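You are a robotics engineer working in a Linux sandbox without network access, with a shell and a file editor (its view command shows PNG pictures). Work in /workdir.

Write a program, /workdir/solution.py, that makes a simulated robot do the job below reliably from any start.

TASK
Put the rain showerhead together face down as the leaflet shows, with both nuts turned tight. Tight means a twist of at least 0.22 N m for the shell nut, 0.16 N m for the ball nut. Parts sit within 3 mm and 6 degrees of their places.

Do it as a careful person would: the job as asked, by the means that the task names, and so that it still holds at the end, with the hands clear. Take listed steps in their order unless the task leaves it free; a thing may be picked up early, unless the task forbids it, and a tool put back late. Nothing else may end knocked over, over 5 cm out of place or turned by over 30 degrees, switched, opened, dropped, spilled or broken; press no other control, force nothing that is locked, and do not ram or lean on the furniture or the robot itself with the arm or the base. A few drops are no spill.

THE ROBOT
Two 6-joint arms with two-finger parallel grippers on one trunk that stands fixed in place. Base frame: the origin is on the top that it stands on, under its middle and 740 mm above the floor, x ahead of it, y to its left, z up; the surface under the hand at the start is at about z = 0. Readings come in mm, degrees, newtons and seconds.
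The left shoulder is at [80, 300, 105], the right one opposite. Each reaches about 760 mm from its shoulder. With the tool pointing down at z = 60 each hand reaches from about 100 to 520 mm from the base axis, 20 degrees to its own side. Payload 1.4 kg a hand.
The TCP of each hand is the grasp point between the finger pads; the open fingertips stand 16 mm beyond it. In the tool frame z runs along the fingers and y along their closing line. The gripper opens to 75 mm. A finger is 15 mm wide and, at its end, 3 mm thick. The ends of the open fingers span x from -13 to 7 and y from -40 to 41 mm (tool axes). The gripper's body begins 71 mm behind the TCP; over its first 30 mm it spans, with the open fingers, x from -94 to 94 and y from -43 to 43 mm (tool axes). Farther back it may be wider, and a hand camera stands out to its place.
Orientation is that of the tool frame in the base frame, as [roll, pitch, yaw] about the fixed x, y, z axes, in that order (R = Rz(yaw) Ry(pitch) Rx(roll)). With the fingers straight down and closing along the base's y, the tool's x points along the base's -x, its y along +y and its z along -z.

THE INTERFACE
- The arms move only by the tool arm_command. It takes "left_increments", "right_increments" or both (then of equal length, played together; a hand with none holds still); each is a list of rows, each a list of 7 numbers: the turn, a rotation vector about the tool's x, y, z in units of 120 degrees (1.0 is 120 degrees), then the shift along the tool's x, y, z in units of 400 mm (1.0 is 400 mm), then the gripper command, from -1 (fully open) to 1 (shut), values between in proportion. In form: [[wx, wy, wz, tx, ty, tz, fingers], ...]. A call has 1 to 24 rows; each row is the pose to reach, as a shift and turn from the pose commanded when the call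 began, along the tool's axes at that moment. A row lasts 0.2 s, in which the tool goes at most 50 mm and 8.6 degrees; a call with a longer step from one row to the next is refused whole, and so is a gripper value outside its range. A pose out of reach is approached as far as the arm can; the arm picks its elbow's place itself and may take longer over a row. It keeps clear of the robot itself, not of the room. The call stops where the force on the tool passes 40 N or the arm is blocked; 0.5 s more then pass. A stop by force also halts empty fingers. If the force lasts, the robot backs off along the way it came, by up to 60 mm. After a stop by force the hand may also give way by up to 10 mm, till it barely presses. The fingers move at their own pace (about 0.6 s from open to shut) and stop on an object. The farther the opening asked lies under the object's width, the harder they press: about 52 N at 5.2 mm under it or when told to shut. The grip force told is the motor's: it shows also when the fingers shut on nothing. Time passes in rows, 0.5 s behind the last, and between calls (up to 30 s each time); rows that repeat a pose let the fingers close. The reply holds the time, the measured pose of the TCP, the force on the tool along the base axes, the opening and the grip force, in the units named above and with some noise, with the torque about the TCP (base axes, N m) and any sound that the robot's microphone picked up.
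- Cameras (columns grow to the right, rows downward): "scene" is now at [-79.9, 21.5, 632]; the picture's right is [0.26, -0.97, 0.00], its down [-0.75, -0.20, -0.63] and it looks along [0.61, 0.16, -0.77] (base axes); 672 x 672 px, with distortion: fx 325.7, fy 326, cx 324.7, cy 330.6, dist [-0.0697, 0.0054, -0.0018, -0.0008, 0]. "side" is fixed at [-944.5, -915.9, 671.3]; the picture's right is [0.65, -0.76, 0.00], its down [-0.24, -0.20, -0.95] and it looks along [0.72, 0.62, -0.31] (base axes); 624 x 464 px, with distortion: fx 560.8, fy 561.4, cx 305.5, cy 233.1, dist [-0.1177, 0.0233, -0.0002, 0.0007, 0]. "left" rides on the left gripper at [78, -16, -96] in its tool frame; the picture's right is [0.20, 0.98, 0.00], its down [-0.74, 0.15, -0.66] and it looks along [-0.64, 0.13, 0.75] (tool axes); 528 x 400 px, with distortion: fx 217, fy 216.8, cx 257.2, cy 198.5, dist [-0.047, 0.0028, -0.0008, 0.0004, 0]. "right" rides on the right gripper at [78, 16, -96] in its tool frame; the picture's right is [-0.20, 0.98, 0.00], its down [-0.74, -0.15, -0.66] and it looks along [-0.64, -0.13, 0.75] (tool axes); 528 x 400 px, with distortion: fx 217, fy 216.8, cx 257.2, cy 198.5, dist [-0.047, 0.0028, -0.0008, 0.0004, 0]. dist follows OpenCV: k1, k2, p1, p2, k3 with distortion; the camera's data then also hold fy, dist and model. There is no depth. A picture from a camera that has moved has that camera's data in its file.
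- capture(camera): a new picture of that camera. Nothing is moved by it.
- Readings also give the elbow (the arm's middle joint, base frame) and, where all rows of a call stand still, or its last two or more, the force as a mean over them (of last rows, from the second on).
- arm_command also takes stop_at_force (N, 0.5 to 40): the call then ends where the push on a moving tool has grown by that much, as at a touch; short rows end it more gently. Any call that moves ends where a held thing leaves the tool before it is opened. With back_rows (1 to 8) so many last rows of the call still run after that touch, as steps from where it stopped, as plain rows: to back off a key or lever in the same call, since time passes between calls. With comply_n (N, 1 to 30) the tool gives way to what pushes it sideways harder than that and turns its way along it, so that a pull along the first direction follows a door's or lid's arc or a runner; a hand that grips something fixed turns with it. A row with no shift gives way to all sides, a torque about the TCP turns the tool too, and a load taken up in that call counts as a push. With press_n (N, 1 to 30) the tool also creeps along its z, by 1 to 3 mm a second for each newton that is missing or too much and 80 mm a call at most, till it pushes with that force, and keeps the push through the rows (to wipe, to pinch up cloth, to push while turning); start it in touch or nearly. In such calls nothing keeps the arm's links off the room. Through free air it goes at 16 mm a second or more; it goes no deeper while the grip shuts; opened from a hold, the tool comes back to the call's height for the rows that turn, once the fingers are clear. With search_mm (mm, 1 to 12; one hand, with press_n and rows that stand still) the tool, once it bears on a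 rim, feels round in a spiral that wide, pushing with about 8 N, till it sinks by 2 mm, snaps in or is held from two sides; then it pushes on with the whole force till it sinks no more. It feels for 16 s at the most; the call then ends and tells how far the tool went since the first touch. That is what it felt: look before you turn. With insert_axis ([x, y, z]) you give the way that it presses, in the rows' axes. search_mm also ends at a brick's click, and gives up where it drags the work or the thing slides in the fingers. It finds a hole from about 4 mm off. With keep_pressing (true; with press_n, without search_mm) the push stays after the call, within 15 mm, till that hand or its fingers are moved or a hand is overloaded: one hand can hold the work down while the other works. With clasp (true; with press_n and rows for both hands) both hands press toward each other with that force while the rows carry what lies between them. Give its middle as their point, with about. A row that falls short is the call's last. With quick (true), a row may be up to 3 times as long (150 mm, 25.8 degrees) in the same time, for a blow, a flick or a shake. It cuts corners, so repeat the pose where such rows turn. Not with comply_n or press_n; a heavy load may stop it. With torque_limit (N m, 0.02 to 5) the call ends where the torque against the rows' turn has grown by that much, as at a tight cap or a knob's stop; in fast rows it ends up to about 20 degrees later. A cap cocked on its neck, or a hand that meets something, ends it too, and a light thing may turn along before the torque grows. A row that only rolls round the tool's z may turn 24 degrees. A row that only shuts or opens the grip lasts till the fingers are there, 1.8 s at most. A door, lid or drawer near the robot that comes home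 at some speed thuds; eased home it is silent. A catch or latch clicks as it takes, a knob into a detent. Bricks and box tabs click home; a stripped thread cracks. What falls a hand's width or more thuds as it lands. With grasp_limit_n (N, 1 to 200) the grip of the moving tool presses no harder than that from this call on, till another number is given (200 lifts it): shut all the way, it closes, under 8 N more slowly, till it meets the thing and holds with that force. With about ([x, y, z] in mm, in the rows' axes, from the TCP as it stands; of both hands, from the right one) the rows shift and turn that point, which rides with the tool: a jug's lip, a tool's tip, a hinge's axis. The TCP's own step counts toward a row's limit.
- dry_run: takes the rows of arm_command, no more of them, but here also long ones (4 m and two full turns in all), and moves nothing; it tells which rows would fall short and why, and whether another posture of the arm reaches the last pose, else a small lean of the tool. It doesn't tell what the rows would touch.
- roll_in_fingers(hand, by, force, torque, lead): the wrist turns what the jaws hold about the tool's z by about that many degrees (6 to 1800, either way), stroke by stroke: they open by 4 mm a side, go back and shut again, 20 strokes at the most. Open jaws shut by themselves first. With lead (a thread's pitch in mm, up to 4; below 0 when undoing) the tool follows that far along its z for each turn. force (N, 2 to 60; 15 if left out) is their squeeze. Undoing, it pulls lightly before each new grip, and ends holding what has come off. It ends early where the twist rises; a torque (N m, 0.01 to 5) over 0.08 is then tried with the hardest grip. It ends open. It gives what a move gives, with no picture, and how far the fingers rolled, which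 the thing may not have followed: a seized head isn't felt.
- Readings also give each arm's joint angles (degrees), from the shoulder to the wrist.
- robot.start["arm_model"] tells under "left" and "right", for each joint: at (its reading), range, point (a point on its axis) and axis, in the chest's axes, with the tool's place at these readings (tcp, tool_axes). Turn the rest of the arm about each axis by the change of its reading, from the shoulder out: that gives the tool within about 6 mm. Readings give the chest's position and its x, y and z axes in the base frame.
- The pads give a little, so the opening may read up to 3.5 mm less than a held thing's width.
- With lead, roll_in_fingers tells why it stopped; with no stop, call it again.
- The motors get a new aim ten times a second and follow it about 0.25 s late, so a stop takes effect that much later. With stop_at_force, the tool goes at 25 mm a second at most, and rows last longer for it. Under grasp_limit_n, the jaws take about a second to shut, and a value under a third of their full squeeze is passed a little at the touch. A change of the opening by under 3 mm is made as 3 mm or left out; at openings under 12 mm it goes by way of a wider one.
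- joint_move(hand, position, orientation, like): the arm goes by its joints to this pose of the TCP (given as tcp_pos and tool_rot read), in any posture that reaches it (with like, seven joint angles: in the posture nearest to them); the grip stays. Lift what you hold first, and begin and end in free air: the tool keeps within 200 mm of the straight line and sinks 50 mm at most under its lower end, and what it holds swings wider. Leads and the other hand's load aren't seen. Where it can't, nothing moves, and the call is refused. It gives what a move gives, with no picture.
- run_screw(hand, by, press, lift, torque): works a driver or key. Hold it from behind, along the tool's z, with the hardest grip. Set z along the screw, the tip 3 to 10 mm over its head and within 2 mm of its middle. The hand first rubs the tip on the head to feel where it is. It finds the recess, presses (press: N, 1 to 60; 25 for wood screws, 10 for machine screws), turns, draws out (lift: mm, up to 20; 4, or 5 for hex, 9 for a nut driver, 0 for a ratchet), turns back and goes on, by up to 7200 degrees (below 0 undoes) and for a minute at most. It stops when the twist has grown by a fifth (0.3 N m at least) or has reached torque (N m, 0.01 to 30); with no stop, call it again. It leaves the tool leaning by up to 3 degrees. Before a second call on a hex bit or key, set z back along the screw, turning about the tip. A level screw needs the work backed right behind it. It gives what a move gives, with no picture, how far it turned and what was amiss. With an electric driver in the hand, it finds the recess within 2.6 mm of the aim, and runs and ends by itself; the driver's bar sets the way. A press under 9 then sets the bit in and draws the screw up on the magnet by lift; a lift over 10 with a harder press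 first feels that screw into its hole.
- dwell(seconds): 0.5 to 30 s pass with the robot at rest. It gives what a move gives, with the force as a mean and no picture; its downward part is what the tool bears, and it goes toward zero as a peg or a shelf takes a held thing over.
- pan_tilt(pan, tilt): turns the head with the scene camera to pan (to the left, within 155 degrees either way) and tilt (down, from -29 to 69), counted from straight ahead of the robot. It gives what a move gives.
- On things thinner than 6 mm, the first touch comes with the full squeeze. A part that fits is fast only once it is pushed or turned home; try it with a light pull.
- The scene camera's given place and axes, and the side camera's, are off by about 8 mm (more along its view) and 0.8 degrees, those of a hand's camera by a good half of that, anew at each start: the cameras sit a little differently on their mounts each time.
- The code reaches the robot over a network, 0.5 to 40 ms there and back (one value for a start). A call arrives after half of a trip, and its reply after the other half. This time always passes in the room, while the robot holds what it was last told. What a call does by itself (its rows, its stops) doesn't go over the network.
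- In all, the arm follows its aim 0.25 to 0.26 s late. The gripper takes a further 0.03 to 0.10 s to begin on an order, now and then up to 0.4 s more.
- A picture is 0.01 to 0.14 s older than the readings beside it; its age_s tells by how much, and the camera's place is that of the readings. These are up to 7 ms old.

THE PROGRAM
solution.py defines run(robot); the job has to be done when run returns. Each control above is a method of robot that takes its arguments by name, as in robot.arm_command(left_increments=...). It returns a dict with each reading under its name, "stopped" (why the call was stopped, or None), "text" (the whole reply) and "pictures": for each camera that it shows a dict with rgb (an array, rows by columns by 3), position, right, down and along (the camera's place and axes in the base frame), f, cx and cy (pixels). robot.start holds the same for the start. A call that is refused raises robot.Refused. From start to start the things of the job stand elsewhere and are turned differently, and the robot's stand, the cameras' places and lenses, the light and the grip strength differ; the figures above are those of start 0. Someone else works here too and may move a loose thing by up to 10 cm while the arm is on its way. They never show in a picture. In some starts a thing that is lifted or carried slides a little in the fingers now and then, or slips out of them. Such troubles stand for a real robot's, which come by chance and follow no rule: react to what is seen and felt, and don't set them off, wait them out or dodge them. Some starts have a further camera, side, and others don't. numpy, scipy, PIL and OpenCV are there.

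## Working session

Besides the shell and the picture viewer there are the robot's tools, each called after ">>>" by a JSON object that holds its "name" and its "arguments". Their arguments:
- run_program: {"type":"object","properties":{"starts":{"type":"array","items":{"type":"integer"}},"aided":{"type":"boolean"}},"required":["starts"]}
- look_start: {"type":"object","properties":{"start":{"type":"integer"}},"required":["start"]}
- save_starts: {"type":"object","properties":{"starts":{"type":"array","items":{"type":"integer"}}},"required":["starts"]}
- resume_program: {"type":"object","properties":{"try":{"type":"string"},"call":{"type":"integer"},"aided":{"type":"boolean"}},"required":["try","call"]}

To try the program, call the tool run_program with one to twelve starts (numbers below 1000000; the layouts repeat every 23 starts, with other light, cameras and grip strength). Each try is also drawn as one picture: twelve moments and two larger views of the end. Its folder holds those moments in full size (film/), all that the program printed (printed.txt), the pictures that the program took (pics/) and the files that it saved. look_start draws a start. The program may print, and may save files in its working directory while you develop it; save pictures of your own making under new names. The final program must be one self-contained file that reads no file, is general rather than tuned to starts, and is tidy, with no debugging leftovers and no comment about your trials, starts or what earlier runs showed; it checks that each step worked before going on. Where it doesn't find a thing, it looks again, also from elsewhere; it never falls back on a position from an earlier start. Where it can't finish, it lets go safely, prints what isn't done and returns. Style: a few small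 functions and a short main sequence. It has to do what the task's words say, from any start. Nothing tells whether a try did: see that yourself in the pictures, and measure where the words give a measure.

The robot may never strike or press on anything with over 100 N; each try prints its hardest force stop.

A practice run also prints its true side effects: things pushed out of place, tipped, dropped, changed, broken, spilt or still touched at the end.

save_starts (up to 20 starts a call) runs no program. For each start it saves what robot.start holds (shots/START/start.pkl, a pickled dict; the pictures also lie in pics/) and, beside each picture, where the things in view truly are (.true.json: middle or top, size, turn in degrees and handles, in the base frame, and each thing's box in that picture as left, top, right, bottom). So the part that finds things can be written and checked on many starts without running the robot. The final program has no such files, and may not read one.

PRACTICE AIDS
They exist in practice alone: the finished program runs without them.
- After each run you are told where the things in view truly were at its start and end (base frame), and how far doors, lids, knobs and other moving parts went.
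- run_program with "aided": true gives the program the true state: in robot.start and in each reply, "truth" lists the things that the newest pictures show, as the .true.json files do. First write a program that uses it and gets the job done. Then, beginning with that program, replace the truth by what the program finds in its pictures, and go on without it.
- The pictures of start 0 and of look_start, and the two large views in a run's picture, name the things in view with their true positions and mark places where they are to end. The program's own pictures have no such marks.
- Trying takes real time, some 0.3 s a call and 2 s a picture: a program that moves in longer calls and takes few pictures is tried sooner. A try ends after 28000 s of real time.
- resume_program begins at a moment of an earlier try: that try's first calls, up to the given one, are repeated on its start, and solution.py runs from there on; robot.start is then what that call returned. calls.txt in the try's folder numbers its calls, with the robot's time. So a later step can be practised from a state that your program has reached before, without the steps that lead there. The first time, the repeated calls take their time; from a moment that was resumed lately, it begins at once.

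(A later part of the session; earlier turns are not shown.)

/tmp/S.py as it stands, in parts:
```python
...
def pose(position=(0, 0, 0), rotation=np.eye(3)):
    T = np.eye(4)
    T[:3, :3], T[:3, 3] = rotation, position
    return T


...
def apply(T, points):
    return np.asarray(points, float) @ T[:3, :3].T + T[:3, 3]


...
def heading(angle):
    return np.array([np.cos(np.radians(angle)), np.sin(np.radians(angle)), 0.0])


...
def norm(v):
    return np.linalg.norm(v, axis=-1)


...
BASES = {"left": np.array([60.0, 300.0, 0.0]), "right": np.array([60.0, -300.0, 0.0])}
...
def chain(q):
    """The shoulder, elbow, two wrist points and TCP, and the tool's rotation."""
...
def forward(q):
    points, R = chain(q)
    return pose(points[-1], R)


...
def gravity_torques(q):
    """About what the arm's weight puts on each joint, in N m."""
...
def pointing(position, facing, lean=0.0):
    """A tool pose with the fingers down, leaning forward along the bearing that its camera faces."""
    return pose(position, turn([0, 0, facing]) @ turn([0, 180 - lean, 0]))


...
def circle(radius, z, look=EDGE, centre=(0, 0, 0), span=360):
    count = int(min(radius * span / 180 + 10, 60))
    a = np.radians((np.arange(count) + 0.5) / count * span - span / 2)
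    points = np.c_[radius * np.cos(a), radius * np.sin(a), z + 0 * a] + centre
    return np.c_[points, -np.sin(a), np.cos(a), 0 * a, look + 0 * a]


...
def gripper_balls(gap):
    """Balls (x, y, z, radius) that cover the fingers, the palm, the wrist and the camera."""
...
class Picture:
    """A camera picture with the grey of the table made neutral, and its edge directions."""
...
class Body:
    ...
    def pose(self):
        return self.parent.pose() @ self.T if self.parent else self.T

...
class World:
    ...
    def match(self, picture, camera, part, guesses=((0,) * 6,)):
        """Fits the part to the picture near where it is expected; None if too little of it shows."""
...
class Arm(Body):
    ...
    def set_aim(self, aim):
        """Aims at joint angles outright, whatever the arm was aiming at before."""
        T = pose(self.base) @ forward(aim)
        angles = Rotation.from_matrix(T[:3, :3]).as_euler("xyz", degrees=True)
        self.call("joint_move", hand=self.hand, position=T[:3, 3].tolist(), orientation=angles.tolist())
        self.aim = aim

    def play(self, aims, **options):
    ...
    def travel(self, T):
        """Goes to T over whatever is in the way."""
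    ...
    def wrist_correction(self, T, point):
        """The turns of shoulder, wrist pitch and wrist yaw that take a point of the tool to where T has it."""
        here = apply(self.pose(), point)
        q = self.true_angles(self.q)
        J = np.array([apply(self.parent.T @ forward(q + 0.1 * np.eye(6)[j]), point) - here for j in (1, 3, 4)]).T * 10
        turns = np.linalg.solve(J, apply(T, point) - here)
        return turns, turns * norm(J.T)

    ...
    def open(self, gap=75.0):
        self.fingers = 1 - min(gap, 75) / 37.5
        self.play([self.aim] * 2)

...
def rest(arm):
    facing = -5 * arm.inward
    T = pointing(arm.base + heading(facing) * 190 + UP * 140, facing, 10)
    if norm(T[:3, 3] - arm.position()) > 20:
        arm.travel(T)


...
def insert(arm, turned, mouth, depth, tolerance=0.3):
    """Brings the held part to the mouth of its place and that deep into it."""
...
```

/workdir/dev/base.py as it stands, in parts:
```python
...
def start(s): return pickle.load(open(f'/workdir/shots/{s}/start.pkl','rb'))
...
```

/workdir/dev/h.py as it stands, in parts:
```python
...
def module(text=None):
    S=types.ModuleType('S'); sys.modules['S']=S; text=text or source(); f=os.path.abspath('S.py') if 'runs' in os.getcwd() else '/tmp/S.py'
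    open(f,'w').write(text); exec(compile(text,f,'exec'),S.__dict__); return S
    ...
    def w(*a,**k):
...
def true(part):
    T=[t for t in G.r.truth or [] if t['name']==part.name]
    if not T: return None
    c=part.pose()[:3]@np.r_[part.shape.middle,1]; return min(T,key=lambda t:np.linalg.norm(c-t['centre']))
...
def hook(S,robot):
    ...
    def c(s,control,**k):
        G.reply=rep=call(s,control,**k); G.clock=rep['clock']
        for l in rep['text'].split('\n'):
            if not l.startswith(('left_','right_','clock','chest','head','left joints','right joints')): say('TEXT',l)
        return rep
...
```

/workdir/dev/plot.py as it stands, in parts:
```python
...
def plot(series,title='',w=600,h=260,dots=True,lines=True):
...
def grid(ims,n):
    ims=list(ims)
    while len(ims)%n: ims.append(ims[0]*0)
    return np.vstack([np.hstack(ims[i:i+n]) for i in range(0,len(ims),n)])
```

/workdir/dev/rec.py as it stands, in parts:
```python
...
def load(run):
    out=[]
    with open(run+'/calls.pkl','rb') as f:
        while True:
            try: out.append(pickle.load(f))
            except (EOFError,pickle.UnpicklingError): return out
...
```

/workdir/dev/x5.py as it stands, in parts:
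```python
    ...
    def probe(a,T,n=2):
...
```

```bash
cd /workdir && cat > dev/selfc.py <<'E'
import sys; sys.path.insert(0,'/workdir/dev')
from h import *
import re
from scipy.optimize import least_squares
S=module(); globals().update({k:v for k,v in vars(S).items() if k[0]!='_'})
o=pickle.load(open('/workdir/dev/probe.pkl','rb')); B={'base':[],'pole':[],'arm':[]}; OK=[]; k=0
while k<len(o):
    h,qs,oa,oq,t=o[k]; k+=1
    if 'meet' not in t:
        if 'every' in t: OK+=[(q,oa) for q in qs[-6:]]
        continue
    h,qs,oa,oq,t=o[k]; k+=1
    m=re.search(r'row (\d+)',t); q=qs[int(m[1])-1] if m else qs[-1]; t=t if m else o[k-2][4]
    p=forward(q)[:3,3]; B['arm' if 'other arm' in t else 'base' if norm(p[:2])<norm((p+BASES[h])[:2]) else 'pole'].append((q,oa))
print({k:len(v) for k,v in B.items()})
FR=lambda q:pose(BASES['right'])@forward(q); FL=lambda q:pose(BASES['left'])@forward(q)
if __name__=='__main__':
  rng=np.random.default_rng(0)
  for name in B:
    TR=np.array([FR(q) for q,_ in B[name]]); TL=np.array([FL(q) for _,q in B[name]])
    for n in (1,2,3):
        def res(x):
            s=x[:4*n].reshape(n,4); c=np.einsum('tij,nj->tni',TR[:,:3,:3],s[:,:3])+TR[:,None,:3,3]
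            if name=='arm':
                d=np.einsum('tij,nj->tni',TL[:,:3,:3],s[:,:3]*[1,-1,1])+TL[:,None,:3,3]
                return (norm(c[:,:,None]-d[:,None])-s[:,3,None]-s[:,3]).min((1,2))
            return (norm(c[...,:2]-(BASES['right'][:2] if name=='base' else 0)-x[-2:]*0)-s[:,3]).min(1)
        best=min((least_squares(res,np.r_[(np.array([-20,0,-80,70])+rng.normal(size=(n,4))*[40,5,50,10]).ravel(),0,0],loss='soft_l1',f_scale=2,max_nfev=60) for _ in range(12)),key=lambda r:r.cost)
        print(name,n,best.x[:4*n].reshape(n,4).round().tolist(),np.percentile(best.fun,[2,16,84,98]))
E
python dev/selfc.py
```

```text
{'base': 78, 'pole': 89, 'arm': 144}
base 1 [[-22.0, 6.0, -148.0, 120.0]] [-46.  -15.1  20.   42.4]
base 2 [[-92.0, 2.0, -40.0, 175.0], [115.0, 22.0, -48.0, 34.0]] [-24.9  -9.4  12.2  32.7]
base 3 [[-54.0, 19.0, -277.0, 72.0], [-91.0, 2.0, -17.0, 176.0], [115.0, 22.0, -48.0, 34.0]] [-23.3  -7.7  10.7  30.6]
pole 1 [[-16.0, -16.0, -82.0, 98.0]] [-41.1 -22.   19.1  45.6]
pole 2 [[43.0, -100.0, -171.0, 130.0], [-31.0, 6.0, -17.0, 76.0]] [-28.2 -13.8  12.5  35.2]
pole 3 [[82.0, 85.0, -23.0, 56.0], [-34.0, 7.0, 4.0, 73.0], [46.0, -142.0, -204.0, 148.0]] [-25.7 -11.8  11.7  35.3]
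arm 1 [[-39.0, 5.0, -135.0, 73.0]] [-26.9 -14.6  13.1  24.5]
arm 2 [[-39.0, 9.0, -133.0, 70.0], [-71.0, -56.0, -61.0, 8.0]] [-26.9 -12.2  11.5  28.6]
arm 3 [[-17.0, 2.0, -97.0, 69.0], [-78.0, 40.0, -118.0, 24.0], [-47.0, 1.0, -164.0, 69.0]] [-27.4 -11.5  11.4  23.3]
```

```bash
cd /workdir && cat > /tmp/a.py <<'E'
import sys; sys.path.insert(0,'/workdir/dev')
from selfc import *
import collections
def balls(q,hand):
    T=pose(BASES[hand])@forward(q); b=gripper_balls(75); b=np.delete(b,-1 if hand=='right' else -2,0); P=chain(q)[0]+BASES[hand]
    ex=[(*(P[k]+(P[k+1]-P[k])*s),r) for k,r,ss in ((2,38,(0,1)),(1,35,(0,.25,.5,.75))) for s in ss]
    return np.vstack([np.c_[apply(T,b[:,:3]),b[:,3]],ex])
N=['f%d'%(i//2) for i in range(20)]+['palm','motor','br1','br2','cam','w1','w2','el','fa1','fa2','fa3']
for name in B:
    D=collections.defaultdict(list)
    for q,ql in B[name]:
        a=balls(q,'right')
        if name=='arm':
            b=balls(ql,'left'); d=norm(a[:,None,:3]-b[:,:3])-a[:,3,None]-b[:,3]; i,j=np.unravel_index(d.argmin(),d.shape); D[tuple(sorted((N[i],N[j])))].append(d.min())
        elif name=='base':
            a=a[:25]; d=np.maximum(norm(a[:,:2]-BASES['right'][:2]),0)-a[:,3]; i=d.argmin(); D[N[i]].append((d.min(),a[i,2],q[2]))
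        else:
            d=norm(a[:,:2])-a[:,3]; i=d.argmin(); D[N[i]].append((d.min(),a[i,2]))
    print(name)
    for k,v in sorted(D.items(),key=lambda x:-len(x[1])):
        v=np.array(sorted(v)).round().astype(int); print(' ',k,len(v),v[np.unique(np.linspace(0,len(v)-1,7).astype(int))].tolist())
E
python /tmp/a.py
```

```text
{'base': 78, 'pole': 89, 'arm': 144}
base
  cam 40 [[-15, 196, 132], [11, 190, 134], [21, 170, 134], [25, 217, 130], [33, 165, 139], [44, 190, 136], [84, 178, 135]]
  f6 24 [[34, 159, 137], [52, 162, 132], [57, 157, 133], [62, 124, 140], [66, 109, 146], [70, 130, 139], [90, 111, 139]]
  br2 13 [[12, 200, 136], [27, 151, 147], [38, 174, 143], [44, 215, 134], [52, 181, 141], [56, 204, 136], [85, 185, 136]]
  motor 1 [[80, 208, 159]]
pole
  f9 27 [[-8, 204], [-3, 174], [2, 189], [11, 134], [15, 135], [25, 110], [68, 113]]
  f6 21 [[-10, 190], [-6, 182], [-2, 169], [11, 147], [17, 165], [29, 111], [42, 119]]
  cam 14 [[-15, 207], [-6, 196], [-5, 166], [-1, 159], [2, 185], [6, 241], [14, 122]]
  f8 12 [[-13, 206], [-4, 191], [-1, 194], [11, 162], [28, 95], [31, 108], [90, 111]]
  f7 6 [[8, 172], [10, 162], [18, 127], [29, 110], [31, 106], [80, 93]]
  palm 5 [[-2, 200], [16, 168], [20, 155], [21, 159], [29, 140]]
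  br2 2 [[16, 182], [29, 216]]
  br1 1 [[-5, 209]]
  motor 1 [[1, 230]]
arm
  ('f9', 'palm') 29 [-38, -16, -7, 3, 9, 27, 53]
  ('f6', 'f9') 15 [3, 9, 14, 20, 23, 37, 41]
  ('f9', 'motor') 14 [-6, 6, 14, 21, 24, 32, 38]
  ('f7', 'f9') 10 [-10, -9, 5, 9, 18, 23, 49]
  ('cam', 'f9') 9 [-24, -9, 5, 19, 23, 25, 38]
  ('f8', 'f9') 9 [-19, -7, -7, 4, 8, 8, 35]
  ('f9', 'f9') 7 [-19, -13, -5, -2, -1, 9, 16]
  ('f5', 'f9') 6 [-12, -12, -12, -6, -5, 46]
  ('f6', 'f8') 5 [1, 2, 14, 14, 27]
  ('motor', 'motor') 3 [42, 46, 48]
  ('f4', 'f9') 3 [-13, 7, 12]
  ('f5', 'f6') 3 [20, 22, 55]
  ('br2', 'f9') 3 [17, 24, 37]
  ('f6', 'palm') 2 [-20, 17]
  ('f4', 'f6') 2 [5, 70]
  ('f3', 'f9') 2 [3, 11]
  ('f6', 'f7') 2 [0, 21]
  ('cam', 'palm') 2 [-22, 19]
  ('f8', 'palm') 1 [31]
  ('f5', 'f7') 1 [10]
  ('f4', 'f8') 1 [2]
  ('cam', 'cam') 1 [9]
  ('cam', 'motor') 1 [15]
  ('cam', 'f6') 1 [12]
  ('cam', 'f4') 1 [30]
  ('f2', 'f8') 1 [25]
  ('f4', 'f7') 1 [22]
  ('f8', 'f8') 1 [-18]
  ('cam', 'f8') 1 [-22]
  ('f5', 'f8') 1 [0]
  ('br2', 'f6') 1 [-9]
  ('f5', 'palm') 1 [-4]
  ('cam', 'f3') 1 [-5]
  ('br1', 'f9') 1 [28]
  ('f3', 'f7') 1 [12]
  ('f4', 'palm') 1 [-18]
```

```bash
cd /workdir && cat > /tmp/a.py <<'E'
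import sys; sys.path.insert(0,'/workdir/dev')
from selfc import *
rng=np.random.default_rng(0)
Q=np.array([q for q,_ in B['base']]); Q0=Q*[0,1,1,1,1,1]; T=np.array([forward(q) for q in Q0])
P=np.array([chain(q)[0] for q in Q0])
rows=np.c_[norm(T[:,:2,3]),T[:,2,3],Q[:,1:],P[:,2,0],P[:,2,2],P[:,3,0]].round().astype(int)
print('r z sh el wp wy roll w1r w1z w2r'); print(rows[np.argsort(-rows[:,0])][:40:2])
Q=np.array([q for q,_ in B['pole']]); T=np.array([FR(q) for q in Q]); P=np.array([chain(q)[0]+BASES['right'] for q in Q])
M=np.array([apply(t,[-44,0,-120]) for t in T])
rows=np.c_[norm(T[:,:2,3]),T[:,:3,3],Q[:,1:],norm(M[:,:2]),norm(P[:,2,:2])].round().astype(int)
print(rows[np.argsort(-rows[:,0])][:16])
E
python /tmp/a.py; cat > /tmp/b.py <<'E'
import glob,json,numpy as np
rows=[]
for f in sorted(glob.glob('/workdir/shots/*/**/*.true.json',recursive=True)):
    s=int(f.split('/')[3]); d=json.load(open(f)); d=d if isinstance(d,list) else d.get('things',d)
    for t in d:
        c=np.array(t['centre'][:2]); db=[np.hypot(*(c-[60,y])) for y in (300,-300)]
        if min(db)<175 or np.hypot(*c)<150: rows.append((s%23,t['name'],tuple(c.astype(int).tolist()),int(min(db)),int(max(db)),int(np.hypot(*c))))
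seen={}
for r in rows: seen.setdefault(r[:2],r)
print(*sorted(seen.values(),key=lambda r:r[3]),sep='\n')
E
python /tmp/b.py
```

```text
{'base': 78, 'pole': 89, 'arm': 144}
r z sh el wp wy roll w1r w1z w2r
[[232  87 -54 159  19  21  13  59 254 120]
 [161 108 -38 134  62 -10 -18 108 346 136]
 [158 104 -36 134  62  -8 -16 117 344 142]
 [152  59 -15 133  62   0  -8 195 299 195]
 [151  70 -20 133  63   0  -2 177 313 183]
 [148  64 -21 135  62   0 -22 173 306 178]
 [144  98 -32 133  66  -2  -9 133 342 150]
 [141  71 -20 133  66   0 -12 178 312 180]
 [141  79 -33 138  62   2   8 129 323 145]
 [140  74 -30 137  66  -9 -47 140 319 149]
 [137  79 -26 134  66   0 -19 156 322 163]
 [135  72 -26 136  67   0  35 156 314 160]
 [132  73 -28 137  67   0 -40 148 315 153]
 [130  79 -26 135  68   0 -21 155 321 160]
 [128 104 -35 133  70   0  -3 119 348 135]
 [126  62 -30 141  67   0 -50 137 303 140]
 [124  59 -34 142  66  12  59 124 305 131]
 [123  70 -32 140  71   0 -65 132 310 133]
 [120  80 -28 135  69   0   6 147 323 152]
 [119  86 -28 134  70   0   3 148 328 153]]
[[ 157   -5 -157   37  -30  147   55  -26  -66  156  173]
 [ 156   65 -142   46  -15  135   58    0  -17  114  117]
 [ 146  -11 -145   32  -23  144   53  -26  -69  140  150]
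 [ 143   95 -107   24   -3  131   52    0   -2  120  120]
 [ 135   15 -134  101  -14  122   70    0   -5   98  103]
 [ 129  126   25   39   19  102   58    0  -58  103  101]
 [ 124  123  -21  127    2  101   73   25   72  111   92]
 [ 123  102  -69   42    2  121   55    0  -17   98   99]
 [ 123  121  -21   52   11  110   59    0  -48   92   92]
 [ 122  111   52   99    5  107   46   20   40  102   77]
 [ 121  117  -31  135    4   97   81   24   80  112   93]
 [ 120  119  -20   48    5  116   54   12   63  133  123]
 [ 120  120   -6   41   15  107   58    0  -43   97   96]
 [ 117   76  -90   65   -4  122   60    0   -8   88   90]
 [ 117   73  -92   39   -3  127   55    0  -31   74   75]
 [ 114  114    8   83    9  103   62   12   58  128  116]]
(7, 'ball seat', (106, -199), 110, 501, 225)
(20, 'nozzle pad', (152, -233), 113, 540, 278)
(12, 'ball seat', (124, -195), 122, 499, 231)
(22, 'nozzle pad', (158, -217), 128, 526, 268)
(11, 'inlet strainer', (191, 296), 131, 610, 352)
(4, 'nozzle pad', (179, -238), 134, 551, 297)
(18, 'ball seat', (75, 160), 140, 460, 176)
(19, 'nozzle pad', (78, 155), 146, 455, 173)
(13, 'stem seal', (201, 232), 156, 550, 306)
(6, 'shell nut', (197, 220), 158, 537, 295)
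(6, 'nozzle pad', (216, -334), 159, 652, 397)
(2, 'nozzle pad', (218, -267), 161, 588, 344)
(13, 'ball seat', (120, 149), 162, 452, 191)
(16, 'ball seat', (184, -194), 163, 509, 267)
(5, 'shell nut', (209, 228), 165, 548, 309)
(3, 'stem seal', (151, -158), 168, 466, 218)
(17, 'spreader disc', (168, 170), 169, 482, 239)
(9, 'flow limiter', (212, -226), 169, 547, 309)
(17, 'inlet strainer', (228, 332), 171, 653, 402)
(13, 'shell nut', (227, 347), 173, 668, 414)
(21, 'flow limiter', (43, 95), 205, 395, 104)
(15, 'nozzle pad', (88, 95), 206, 395, 129)
(7, 'nozzle pad', (93, -87), 215, 388, 127)
(14, 'stem seal', (116, 85), 222, 389, 143)
(9, 'jet ring', (112, -66), 239, 369, 130)
(14, 'ball seat', (72, -60), 240, 360, 93)
(21, 'stem seal', (132, -66), 244, 373, 147)
(20, 'jet ring', (113, 58), 247, 361, 127)
(16, 'nozzle pad', (126, -39), 269, 345, 131)
(5, 'jet ring', (144, 25), 287, 335, 146)
```

```bash
cd /workdir && cat > /tmp/a.py <<'E'
import sys; sys.path.insert(0,'/workdir/dev')
from selfc import *
def d_upper(q):
    P,_=chain(q); b=gripper_balls(75); c=apply(forward(q),b[:,:3]); line=np.linspace(P[0]*[0,0,.3],P[0],3).tolist()+np.linspace(P[0],P[1],12).tolist()
    return (norm(c[:,None]-line).min(1)-b[:,3]).min()
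def d_pole(q):
    b=np.vstack([gripper_balls(75)]); c=apply(FR(q),b[:,:3]); return min((norm(c[:,:2])-b[:,3])[b[:,2]<-90].min(),norm((chain(q)[0][2]+BASES['right'])[:2])-45)
print('base',np.percentile([d_upper(q) for q,_ in B['base']],[0,10,25,50,75,90,100]))
print('ok',np.percentile([d_upper(q) for q,_ in OK],[0,1,3,10,25]))
print('pole',np.percentile([d_pole(q) for q,_ in B['pole'] if d_upper(q)>75],[0,10,25,50,75,90,100]))
print('ok',np.percentile([d_pole(q) for q,_ in OK],[0,1,3,10,25]))
def d_arm(q,ql):
    b=gripper_balls(75); b=b[b[:,2]<-90]; return (norm(apply(FR(q),b[:,:3])[:,None]-apply(FL(ql),b[:,:3]))-b[:,3,None]-b[:,3]).min()
print('arm',np.percentile([d_arm(*x) for x in B['arm']],[0,10,25,50,75,90,97,100]))
E
python /tmp/a.py
```

```text
{'base': 78, 'pole': 89, 'arm': 144}
base [ 7.8 18.4 30.7 43.2 47.1 57.  74. ]
ok [ 8.3 14.9 27.5 54.8 85.2]
pole [-15.1  -5.2  11.   26.5  42.3  50.3 109.6]
ok [ -9.4  10.5  26.5  63.2 111.9]
arm [-21.7  10.1  27.6  41.9  51.4  62.   68.5  81.8]
```

```bash
cd /workdir
ls shots | wc -l; ls shots | tr '\n' ' '; ls shots/14 shots/14/pics; cat > /tmp/b.py <<'E'
import sys; sys.path.insert(0,'/workdir/dev')
import glob,json,numpy as np,cv2
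from plot import grid
im=np.full((672,1008,3),255,np.uint8); f=lambda x,y:(int(504-y*.45),int(560-x*.45*1))
for y in (300,-300):
    for r in (72,300,450,650): cv2.circle(im,f(60,y),int(r*.45),(200,200,200))
for fn in sorted(glob.glob('/workdir/shots/*/**/*.true.json',recursive=True)):
    d=json.load(open(fn)); d=d if isinstance(d,list) else d.get('things',d)
    for t in d: cv2.circle(im,f(*t['centre'][:2]),3,{'back shell':(0,0,255),'spreader disc':(0,160,0),'face plate':(0,0,0),'nozzle pad':(255,100,0),'ball nut':(255,0,255)}.get(t['name'],(0,180,220)),-1)
I=[cv2.resize(cv2.imread(glob.glob(f'/workdir/shots/{s}/pics/*scene.png')[0]),(336,336),interpolation=cv2.INTER_AREA) for s in (7,14,19,21)]
cv2.imwrite('/workdir/m1.png',np.hstack([im,grid(I,2)]))
E
python /tmp/b.py
```

```text
40
0 1 10 11 12 13 14 15 16 17 18 19 2 20 21 22 23 24 25 26 27 28 29 3 30 31 32 33 34 35 36 37 38 39 4 5 6 7 8 9 shots/14:
pics
start.pkl

shots/14/pics:
000_left.json
000_left.png
000_left.true.json
000_right.json
000_right.png
000_right.true.json
000_scene.json
000_scene.png
000_scene.true.json
000_side.json
000_side.png
000_side.true.json
```

View /workdir/m1.png

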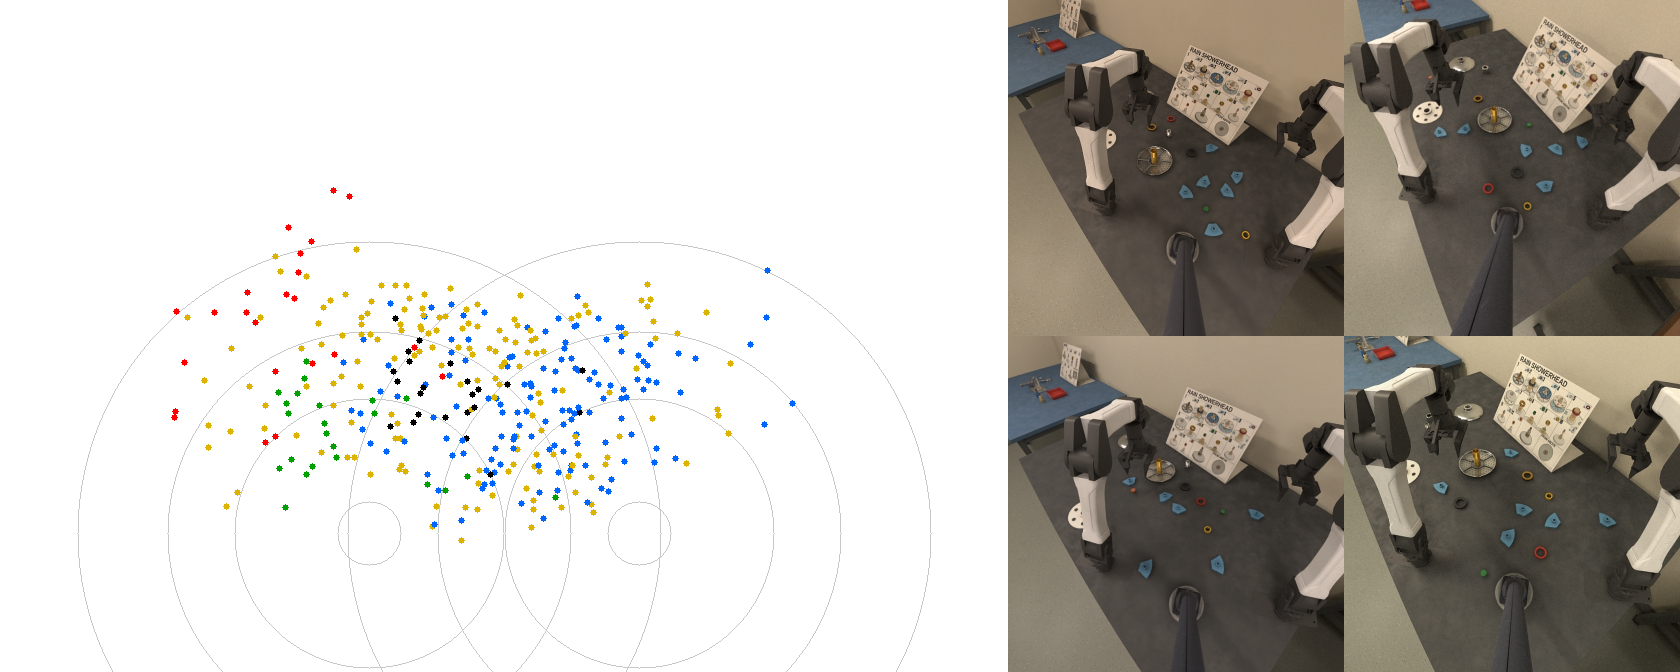

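```bash
cd /workdir && cat > /tmp/b.py <<'E'
import sys; sys.path.insert(0,'/workdir/dev')
from h import *
from plot import grid
S=module(); I=[]
for s,c in ((14,'scene'),(3,'scene'),(21,'scene'),(14,'left'),(3,'right'),(30,'left')):
    d=pickle.load(open(f'/workdir/shots/{s}/start.pkl','rb'))['pictures'][c]; p=S.Picture(d)
    soft=cv2.GaussianBlur(p.rgb,(0,0),1.0); L=np.log(soft+25)
    g=np.sqrt(sum(cv2.Sobel(L,-1,*o,scale=1/8)**2 for o in ((1,0),(0,1))).max(2))
    b=np.percentile(g,35); print(s,c,p.grain,b*100,np.median(p.rgb[250:400,200:400]))
    im=(np.clip(p.rgb[...,::-1]/255,0,1)**.7*255).astype(np.uint8); m=g>0.03
    cv2.drawContours(im,cv2.findContours(np.uint8(m),cv2.RETR_LIST,cv2.CHAIN_APPROX_NONE)[0],-1,(0,0,255),1)
    I.append(im[70:470,40:568] if c=='scene' else im)
cv2.imwrite('/workdir/m1.png',grid(I,3))
E
python /tmp/b.py
```

```text
14 scene 1.0867864 0.8455568 65.72935
3 scene 0.99911 0.7201823 60.51467
21 scene 1.0135994 0.8221461 66.113304
14 left 0.73233455 0.6556762 44.622997
3 right 0.97663206 0.894479 52.98909
30 left 0.972959 0.73054683 61.478638
```

View /workdir/m1.png

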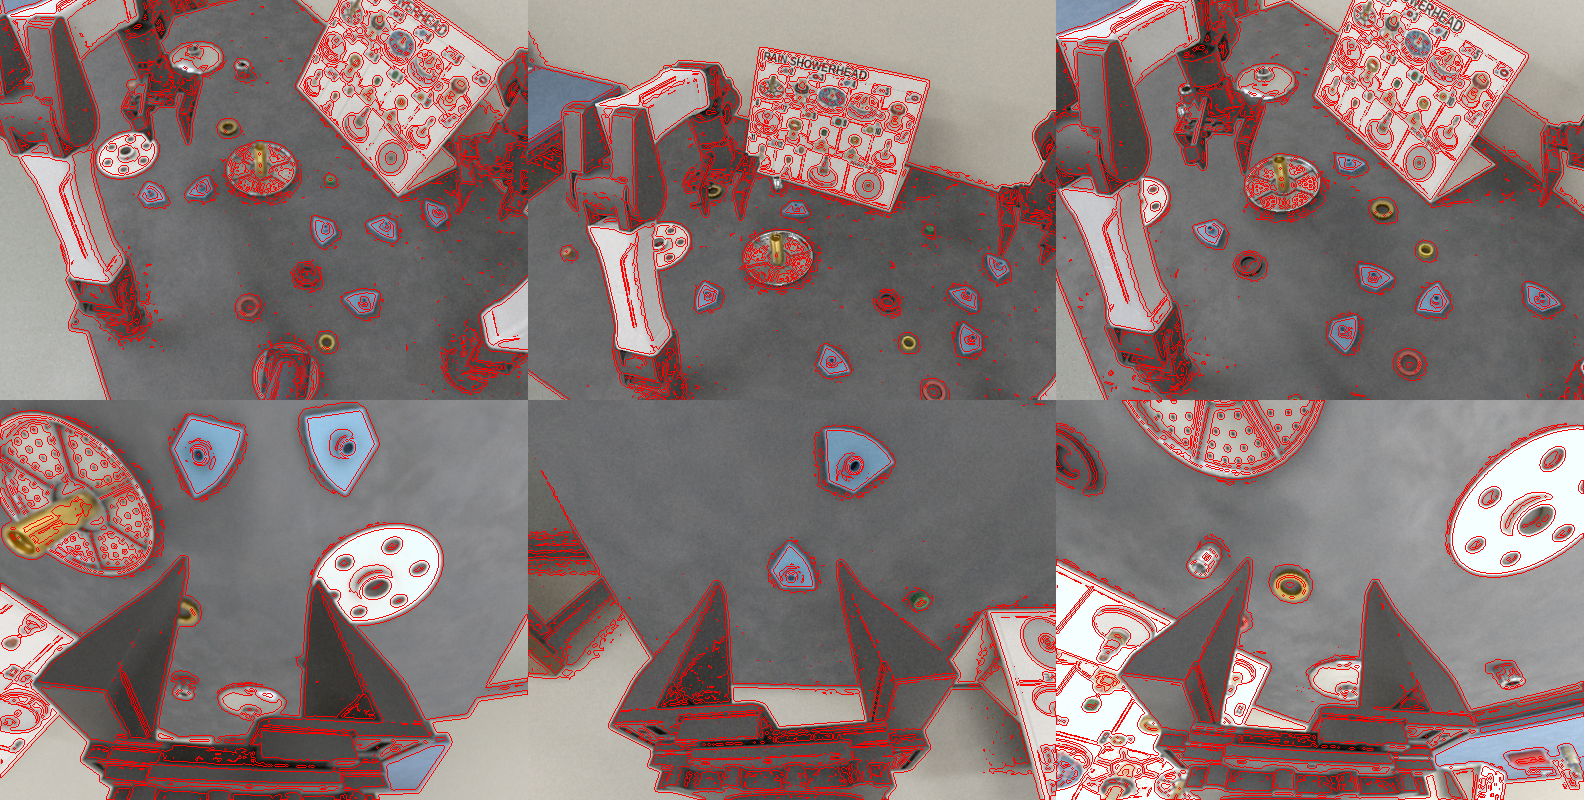

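```bash
cd /workdir
cat > /tmp/a.py <<'E'
import sys; sys.path.insert(0,'/workdir/dev')
from h import *
from rec import load
np.set_printoptions(precision=2)
for run,a,b in (('028',377,384),('028',425,432),('035',596,603),('035',624,631)):
  print(run)
  for e in load(f'/workdir/runs/{run}_start13'):
    if a<=e['n']<=b and e['name']=='move': d=e['data']; print(e['n'],len(d['path']),'want',d['path'][-1]-d['q0'],'got',d['q']-d['q0'],'lead',(d['aim']-d['q'])[1:5])
E
python /tmp/a.py
```

```text
028
377 4 want [ 0.    0.    0.   -0.09  0.    0.  ] got [-0.04  0.01 -0.06 -0.37 -0.03  0.06] lead [-0.24 -0.18 -1.45  0.09]
378 4 want [0.   0.   0.   0.37 0.   0.  ] got [-0.06  0.03  0.01  0.89  0.1  -0.06] lead [-0.26 -0.25  0.25 -0.04]
379 4 want [ 0.    0.    0.   -0.47 -0.16  0.  ] got [ 0.03 -0.05  0.09 -0.67 -0.06  0.08] lead [-0.18 -0.33 -1.45 -0.61]
380 4 want [0.   0.   0.   0.09 0.   0.  ] got [ 0.04  0.05 -0.09  0.47  0.13 -0.06] lead [-0.27 -0.15  0.24 -0.07]
381 4 want [ 0.    0.    0.   -0.23 -0.18  0.  ] got [-0.01  0.03 -0.04  0.08 -0.15  0.07] lead [-0.25 -0.2  -1.9  -0.54]
382 4 want [ 0.    0.    0.   -0.26  0.    0.  ] got [ 0.03 -0.03 -0.01 -0.36 -0.03 -0.03] lead [-0.19 -0.23 -1.61  0.09]
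383 4 want [0.   0.   0.   0.09 0.   0.  ] got [-0.02 -0.02  0.12  0.43  0.15 -0.02] lead [-0.2  -0.36  0.16 -0.09]
384 4 want [ 0.    0.    0.   -0.42 -0.15  0.  ] got [ 0.04  0.06 -0.08 -0.42 -0.24  0.05] lead [-0.28 -0.16 -1.67 -0.42]
028
425 4 want [0.   0.   0.   0.07 0.17 0.  ] got [ 0.04  0.08 -0.06  0.09  0.09 -0.06] lead [-0.29 -0.24  0.79  0.64]
426 4 want [0.   0.   0.   0.   0.11 0.  ] got [ 0.08  0.01 -0.01 -0.1   0.11  0.08] lead [-0.22 -0.3   0.09  0.56]
427 4 want [0.   0.   0.   0.17 0.   0.  ] got [-0.02  0.05 -0.04  0.49 -0.03 -0.02] lead [-0.26 -0.27  0.49  0.1 ]
428 4 want [ 0.    0.    0.   -0.24  0.    0.  ] got [-0.05 -0.09  0.12 -0.84 -0.05 -0.05] lead [-0.12 -0.43 -0.24  0.12]
429 4 want [0.   0.   0.   0.46 0.   0.  ] got [-0.05 -0.01  0.06  0.45  0.07  0.05] lead [-0.21 -0.36  0.72 -0.  ]
430 2 want [-0.1  -0.84  0.52 -0.53 -0.23  0.04] got [-0.04 -0.67  0.41 -0.65 -0.15 -0.04] lead [-1.6   0.9  -0.54 -0.01]
431 4 want [0.   0.   0.   0.24 0.   0.  ] got [ 0.09  0.01  0.06  0.04  0.09 -0.01] lead [-0.25 -0.35  0.93 -0.02]
432 4 want [0.   0.   0.   0.16 0.   0.  ] got [ 0.01  0.01 -0.02  0.12 -0.01  0.01] lead [-0.24 -0.27  0.77  0.08]
035
596 2 want [ 0.05  0.29 -0.59  0.6  -0.07  1.86] got [-0.13  0.1  -0.09  0.62 -0.    1.61] lead [ 0.52 -1.38  0.92 -0.04]
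597 4 want [ 0.    0.    0.   -0.48 -0.24  0.  ] got [-0.08 -0.1   0.09 -0.44 -0.33 -0.  ] lead [-0.34 -0.33 -0.88 -0.47]
598 4 want [ 0.    0.    0.   -0.15 -0.09  0.  ] got [ 0.05  0.05 -0.05  0.19 -0.01  0.06] lead [-0.49 -0.2  -1.2  -0.62]
599 4 want [ 0.    0.    0.   -0.28  0.    0.  ] got [-0.01 -0.02  0.02 -0.49  0.07 -0.03] lead [-0.42 -0.26 -0.79 -0.04]
600 4 want [0.   0.   0.   0.18 0.   0.  ] got [-0.02 -0.01  0.03  0.6   0.1   0.01] lead [-0.43 -0.28  0.52 -0.06]
601 4 want [ 0.    0.    0.   -0.4  -0.14  0.  ] got [ 0.02  0.01 -0.04 -0.18 -0.06  0.01] lead [-0.45 -0.21 -1.15 -0.61]
602 4 want [ 0.    0.    0.   -0.19  0.    0.  ] got [ 0.02  0.   -0.01  0.12  0.05 -0.07] lead [-0.44 -0.24 -1.26 -0.02]
603 4 want [ 0.    0.    0.   -0.29 -0.11  0.  ] got [-0.05 -0.03  0.05 -0.66 -0.19  0.01] lead [-0.41 -0.3  -0.69 -0.45]
035
624 4 want [0.   0.   0.   0.57 0.   0.  ] got [-0.08  0.13 -0.03  0.09 -0.01  0.03] lead [-0.01 -0.4   1.24  0.05]
625 4 want [0.   0.   0.   0.51 0.   0.  ] got [-0.06 -0.07  0.16  0.01 -0.04 -0.04] lead [ 0.18 -0.58  1.53  0.08]
626 4 want [0.   0.   0.   0.37 0.   0.  ] got [-0.03  0.06 -0.17  0.2   0.02  0.06] lead [ 0.05 -0.26  1.5   0.02]
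627 4 want [0.   0.   0.   0.31 0.   0.  ] got [-0.02 -0.06  0.22  0.74 -0.06 -0.05] lead [ 0.17 -0.65  0.9   0.09]
628 4 want [ 0.   0.   0.  -0.6  0.   0. ] got [ 0.05 -0.06  0.04 -1.18  0.1   0.06] lead [ 0.18 -0.46 -0.29 -0.06]
629 4 want [0.   0.   0.   0.53 0.   0.  ] got [-0.03  0.13 -0.06  0.33 -0.06 -0.  ] lead [-0.01 -0.36  1.4   0.1 ]
630 4 want [0.   0.   0.   0.27 0.   0.  ] got [-0.03  0.04 -0.07  0.74 -0.04 -0.07] lead [ 0.08 -0.35  0.79  0.08]
631 4 want [ 0.   0.   0.  -0.4  0.   0. ] got [ 0.07  0.07 -0.18 -0.49  0.1   0.02] lead [ 0.04 -0.24 -0.6  -0.06]
```

```bash
cd /workdir && cat > dev/x5.py <<'E'
from x3 import *
def run(robot):
    r=hook(S,robot); w=World(); L,R=[Arm(w,r,h) for h in BASES]; rng=np.random.default_rng(1); out=[]
    for a in w.arms: a.set_aim(a.q-[0,4,0,0,0,0]); rest(a)
    for a,lean in ((L,0),(R,20),(L,45)):
        a.travel(pointing(a.base+heading(30*a.inward)*330+UP*125,30*a.inward,lean))
        for k in range(70):
            s=rng.choice([-1,1],2); A=rng.uniform(.6,2.6,2)*s*[1+lean/150,.8]
            q0=a.q; mid=a.led(q0,0*q0); d=np.r_[0,0,0,A,0]; T0=a.pose()
            a.play([mid,mid+d,mid],quick=True)
            out.append((lean,*A,*-a.wrist_correction(T0,TIP)[0][1:],*gravity_torques(q0)[3:5]))
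        rest(a)
    np.save('/workdir/dev/pulse.npy',out)
E
```

```text
(no output)
```

>>> {"name": "run_program", "arguments": {"starts": [13]}}

```text
start 13: the program ran to its end; ended at 259 s after 220 calls; force stops 0; side effects: none; picture: runs/038_start13/film.png
truly, at the start (base frame, mm): face plate middle [418.0, 245.0, 38.0], turned -14.0 degrees; nozzle pad middle [269.0, 127.0, 10.0], turned 145.0 degrees; nozzle pad middle [332.0, -129.0, 10.0], turned 88.0 degrees; nozzle pad middle [211.0, -151.0, 10.0], turned -127.0 degrees; nozzle pad middle [562.0, 162.0, 10.0], turned 153.0 degrees; nozzle pad middle [393.0, -59.0, 10.0], turned -95.0 degrees; nozzle pad middle [522.0, -162.0, 10.0], turned 8.0 degrees; jet ring middle [492.0, -71.0, 4.0], turned 59.0 degrees; spreader disc middle [204.0, 500.0, 7.0], turned 125.0 degrees; stem seal middle [201.0, 232.0, 4.0], turned 120.0 degrees; back shell middle [553.0, 727.0, 17.0], turned 141.0 degrees; flow limiter middle [373.0, -234.0, 6.0], turned -136.0 degrees; ball seat middle [120.0, 149.0, 5.0], turned -25.0 degrees; ball joint middle [408.0, 361.0, 20.0], turned 119.0 degrees; inlet strainer middle [548.0, 304.0, 8.0], turned -42.0 degrees; shell nut middle [227.0, 347.0, 5.0], turned 40.0 degrees
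truly, at the end (base frame, mm): face plate middle [418.0, 245.0, 38.0], turned -14.0 degrees; nozzle pad middle [269.0, 127.0, 10.0], turned 145.0 degrees; nozzle pad middle [332.0, -129.0, 10.0], turned 88.0 degrees; nozzle pad middle [211.0, -151.0, 10.0], turned -127.0 degrees; nozzle pad middle [562.0, 162.0, 10.0], turned 153.0 degrees; nozzle pad middle [393.0, -59.0, 10.0], turned -95.0 degrees; nozzle pad middle [522.0, -162.0, 10.0], turned 8.0 degrees; jet ring middle [492.0, -71.0, 4.0], turned 59.0 degrees; spreader disc middle [204.0, 500.0, 7.0], turned 125.0 degrees; stem seal middle [201.0, 232.0, 4.0], turned 120.0 degrees; back shell middle [553.0, 727.0, 17.0], turned 141.0 degrees; flow limiter middle [373.0, -234.0, 6.0], turned -136.0 degrees; ball seat middle [120.0, 149.0, 5.0], turned -25.0 degrees; ball joint middle [408.0, 361.0, 20.0], turned 119.0 degrees; inlet strainer middle [548.0, 304.0, 8.0], turned -42.0 degrees; shell nut middle [227.0, 347.0, 5.0], turned 40.0 degrees
```

```bash
cd /workdir && cat > /tmp/a.py <<'E'
import sys; sys.path.insert(0,'/workdir/dev')
import numpy as np,cv2
from plot import *
o=np.load('/workdir/dev/pulse.npy')
cv2.imwrite('/workdir/m1.png',grid([plot([(o[o[:,0]==l,1+j],o[o[:,0]==l,3+j])],f'lean {l} joint {3+j} g={o[o[:,0]==l,5+j].mean():.2f}',w=480,h=280,lines=False) for j in (0,1) for l in (0,20,45)],3))
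E
python /tmp/a.py
```

```text
(no output)
```

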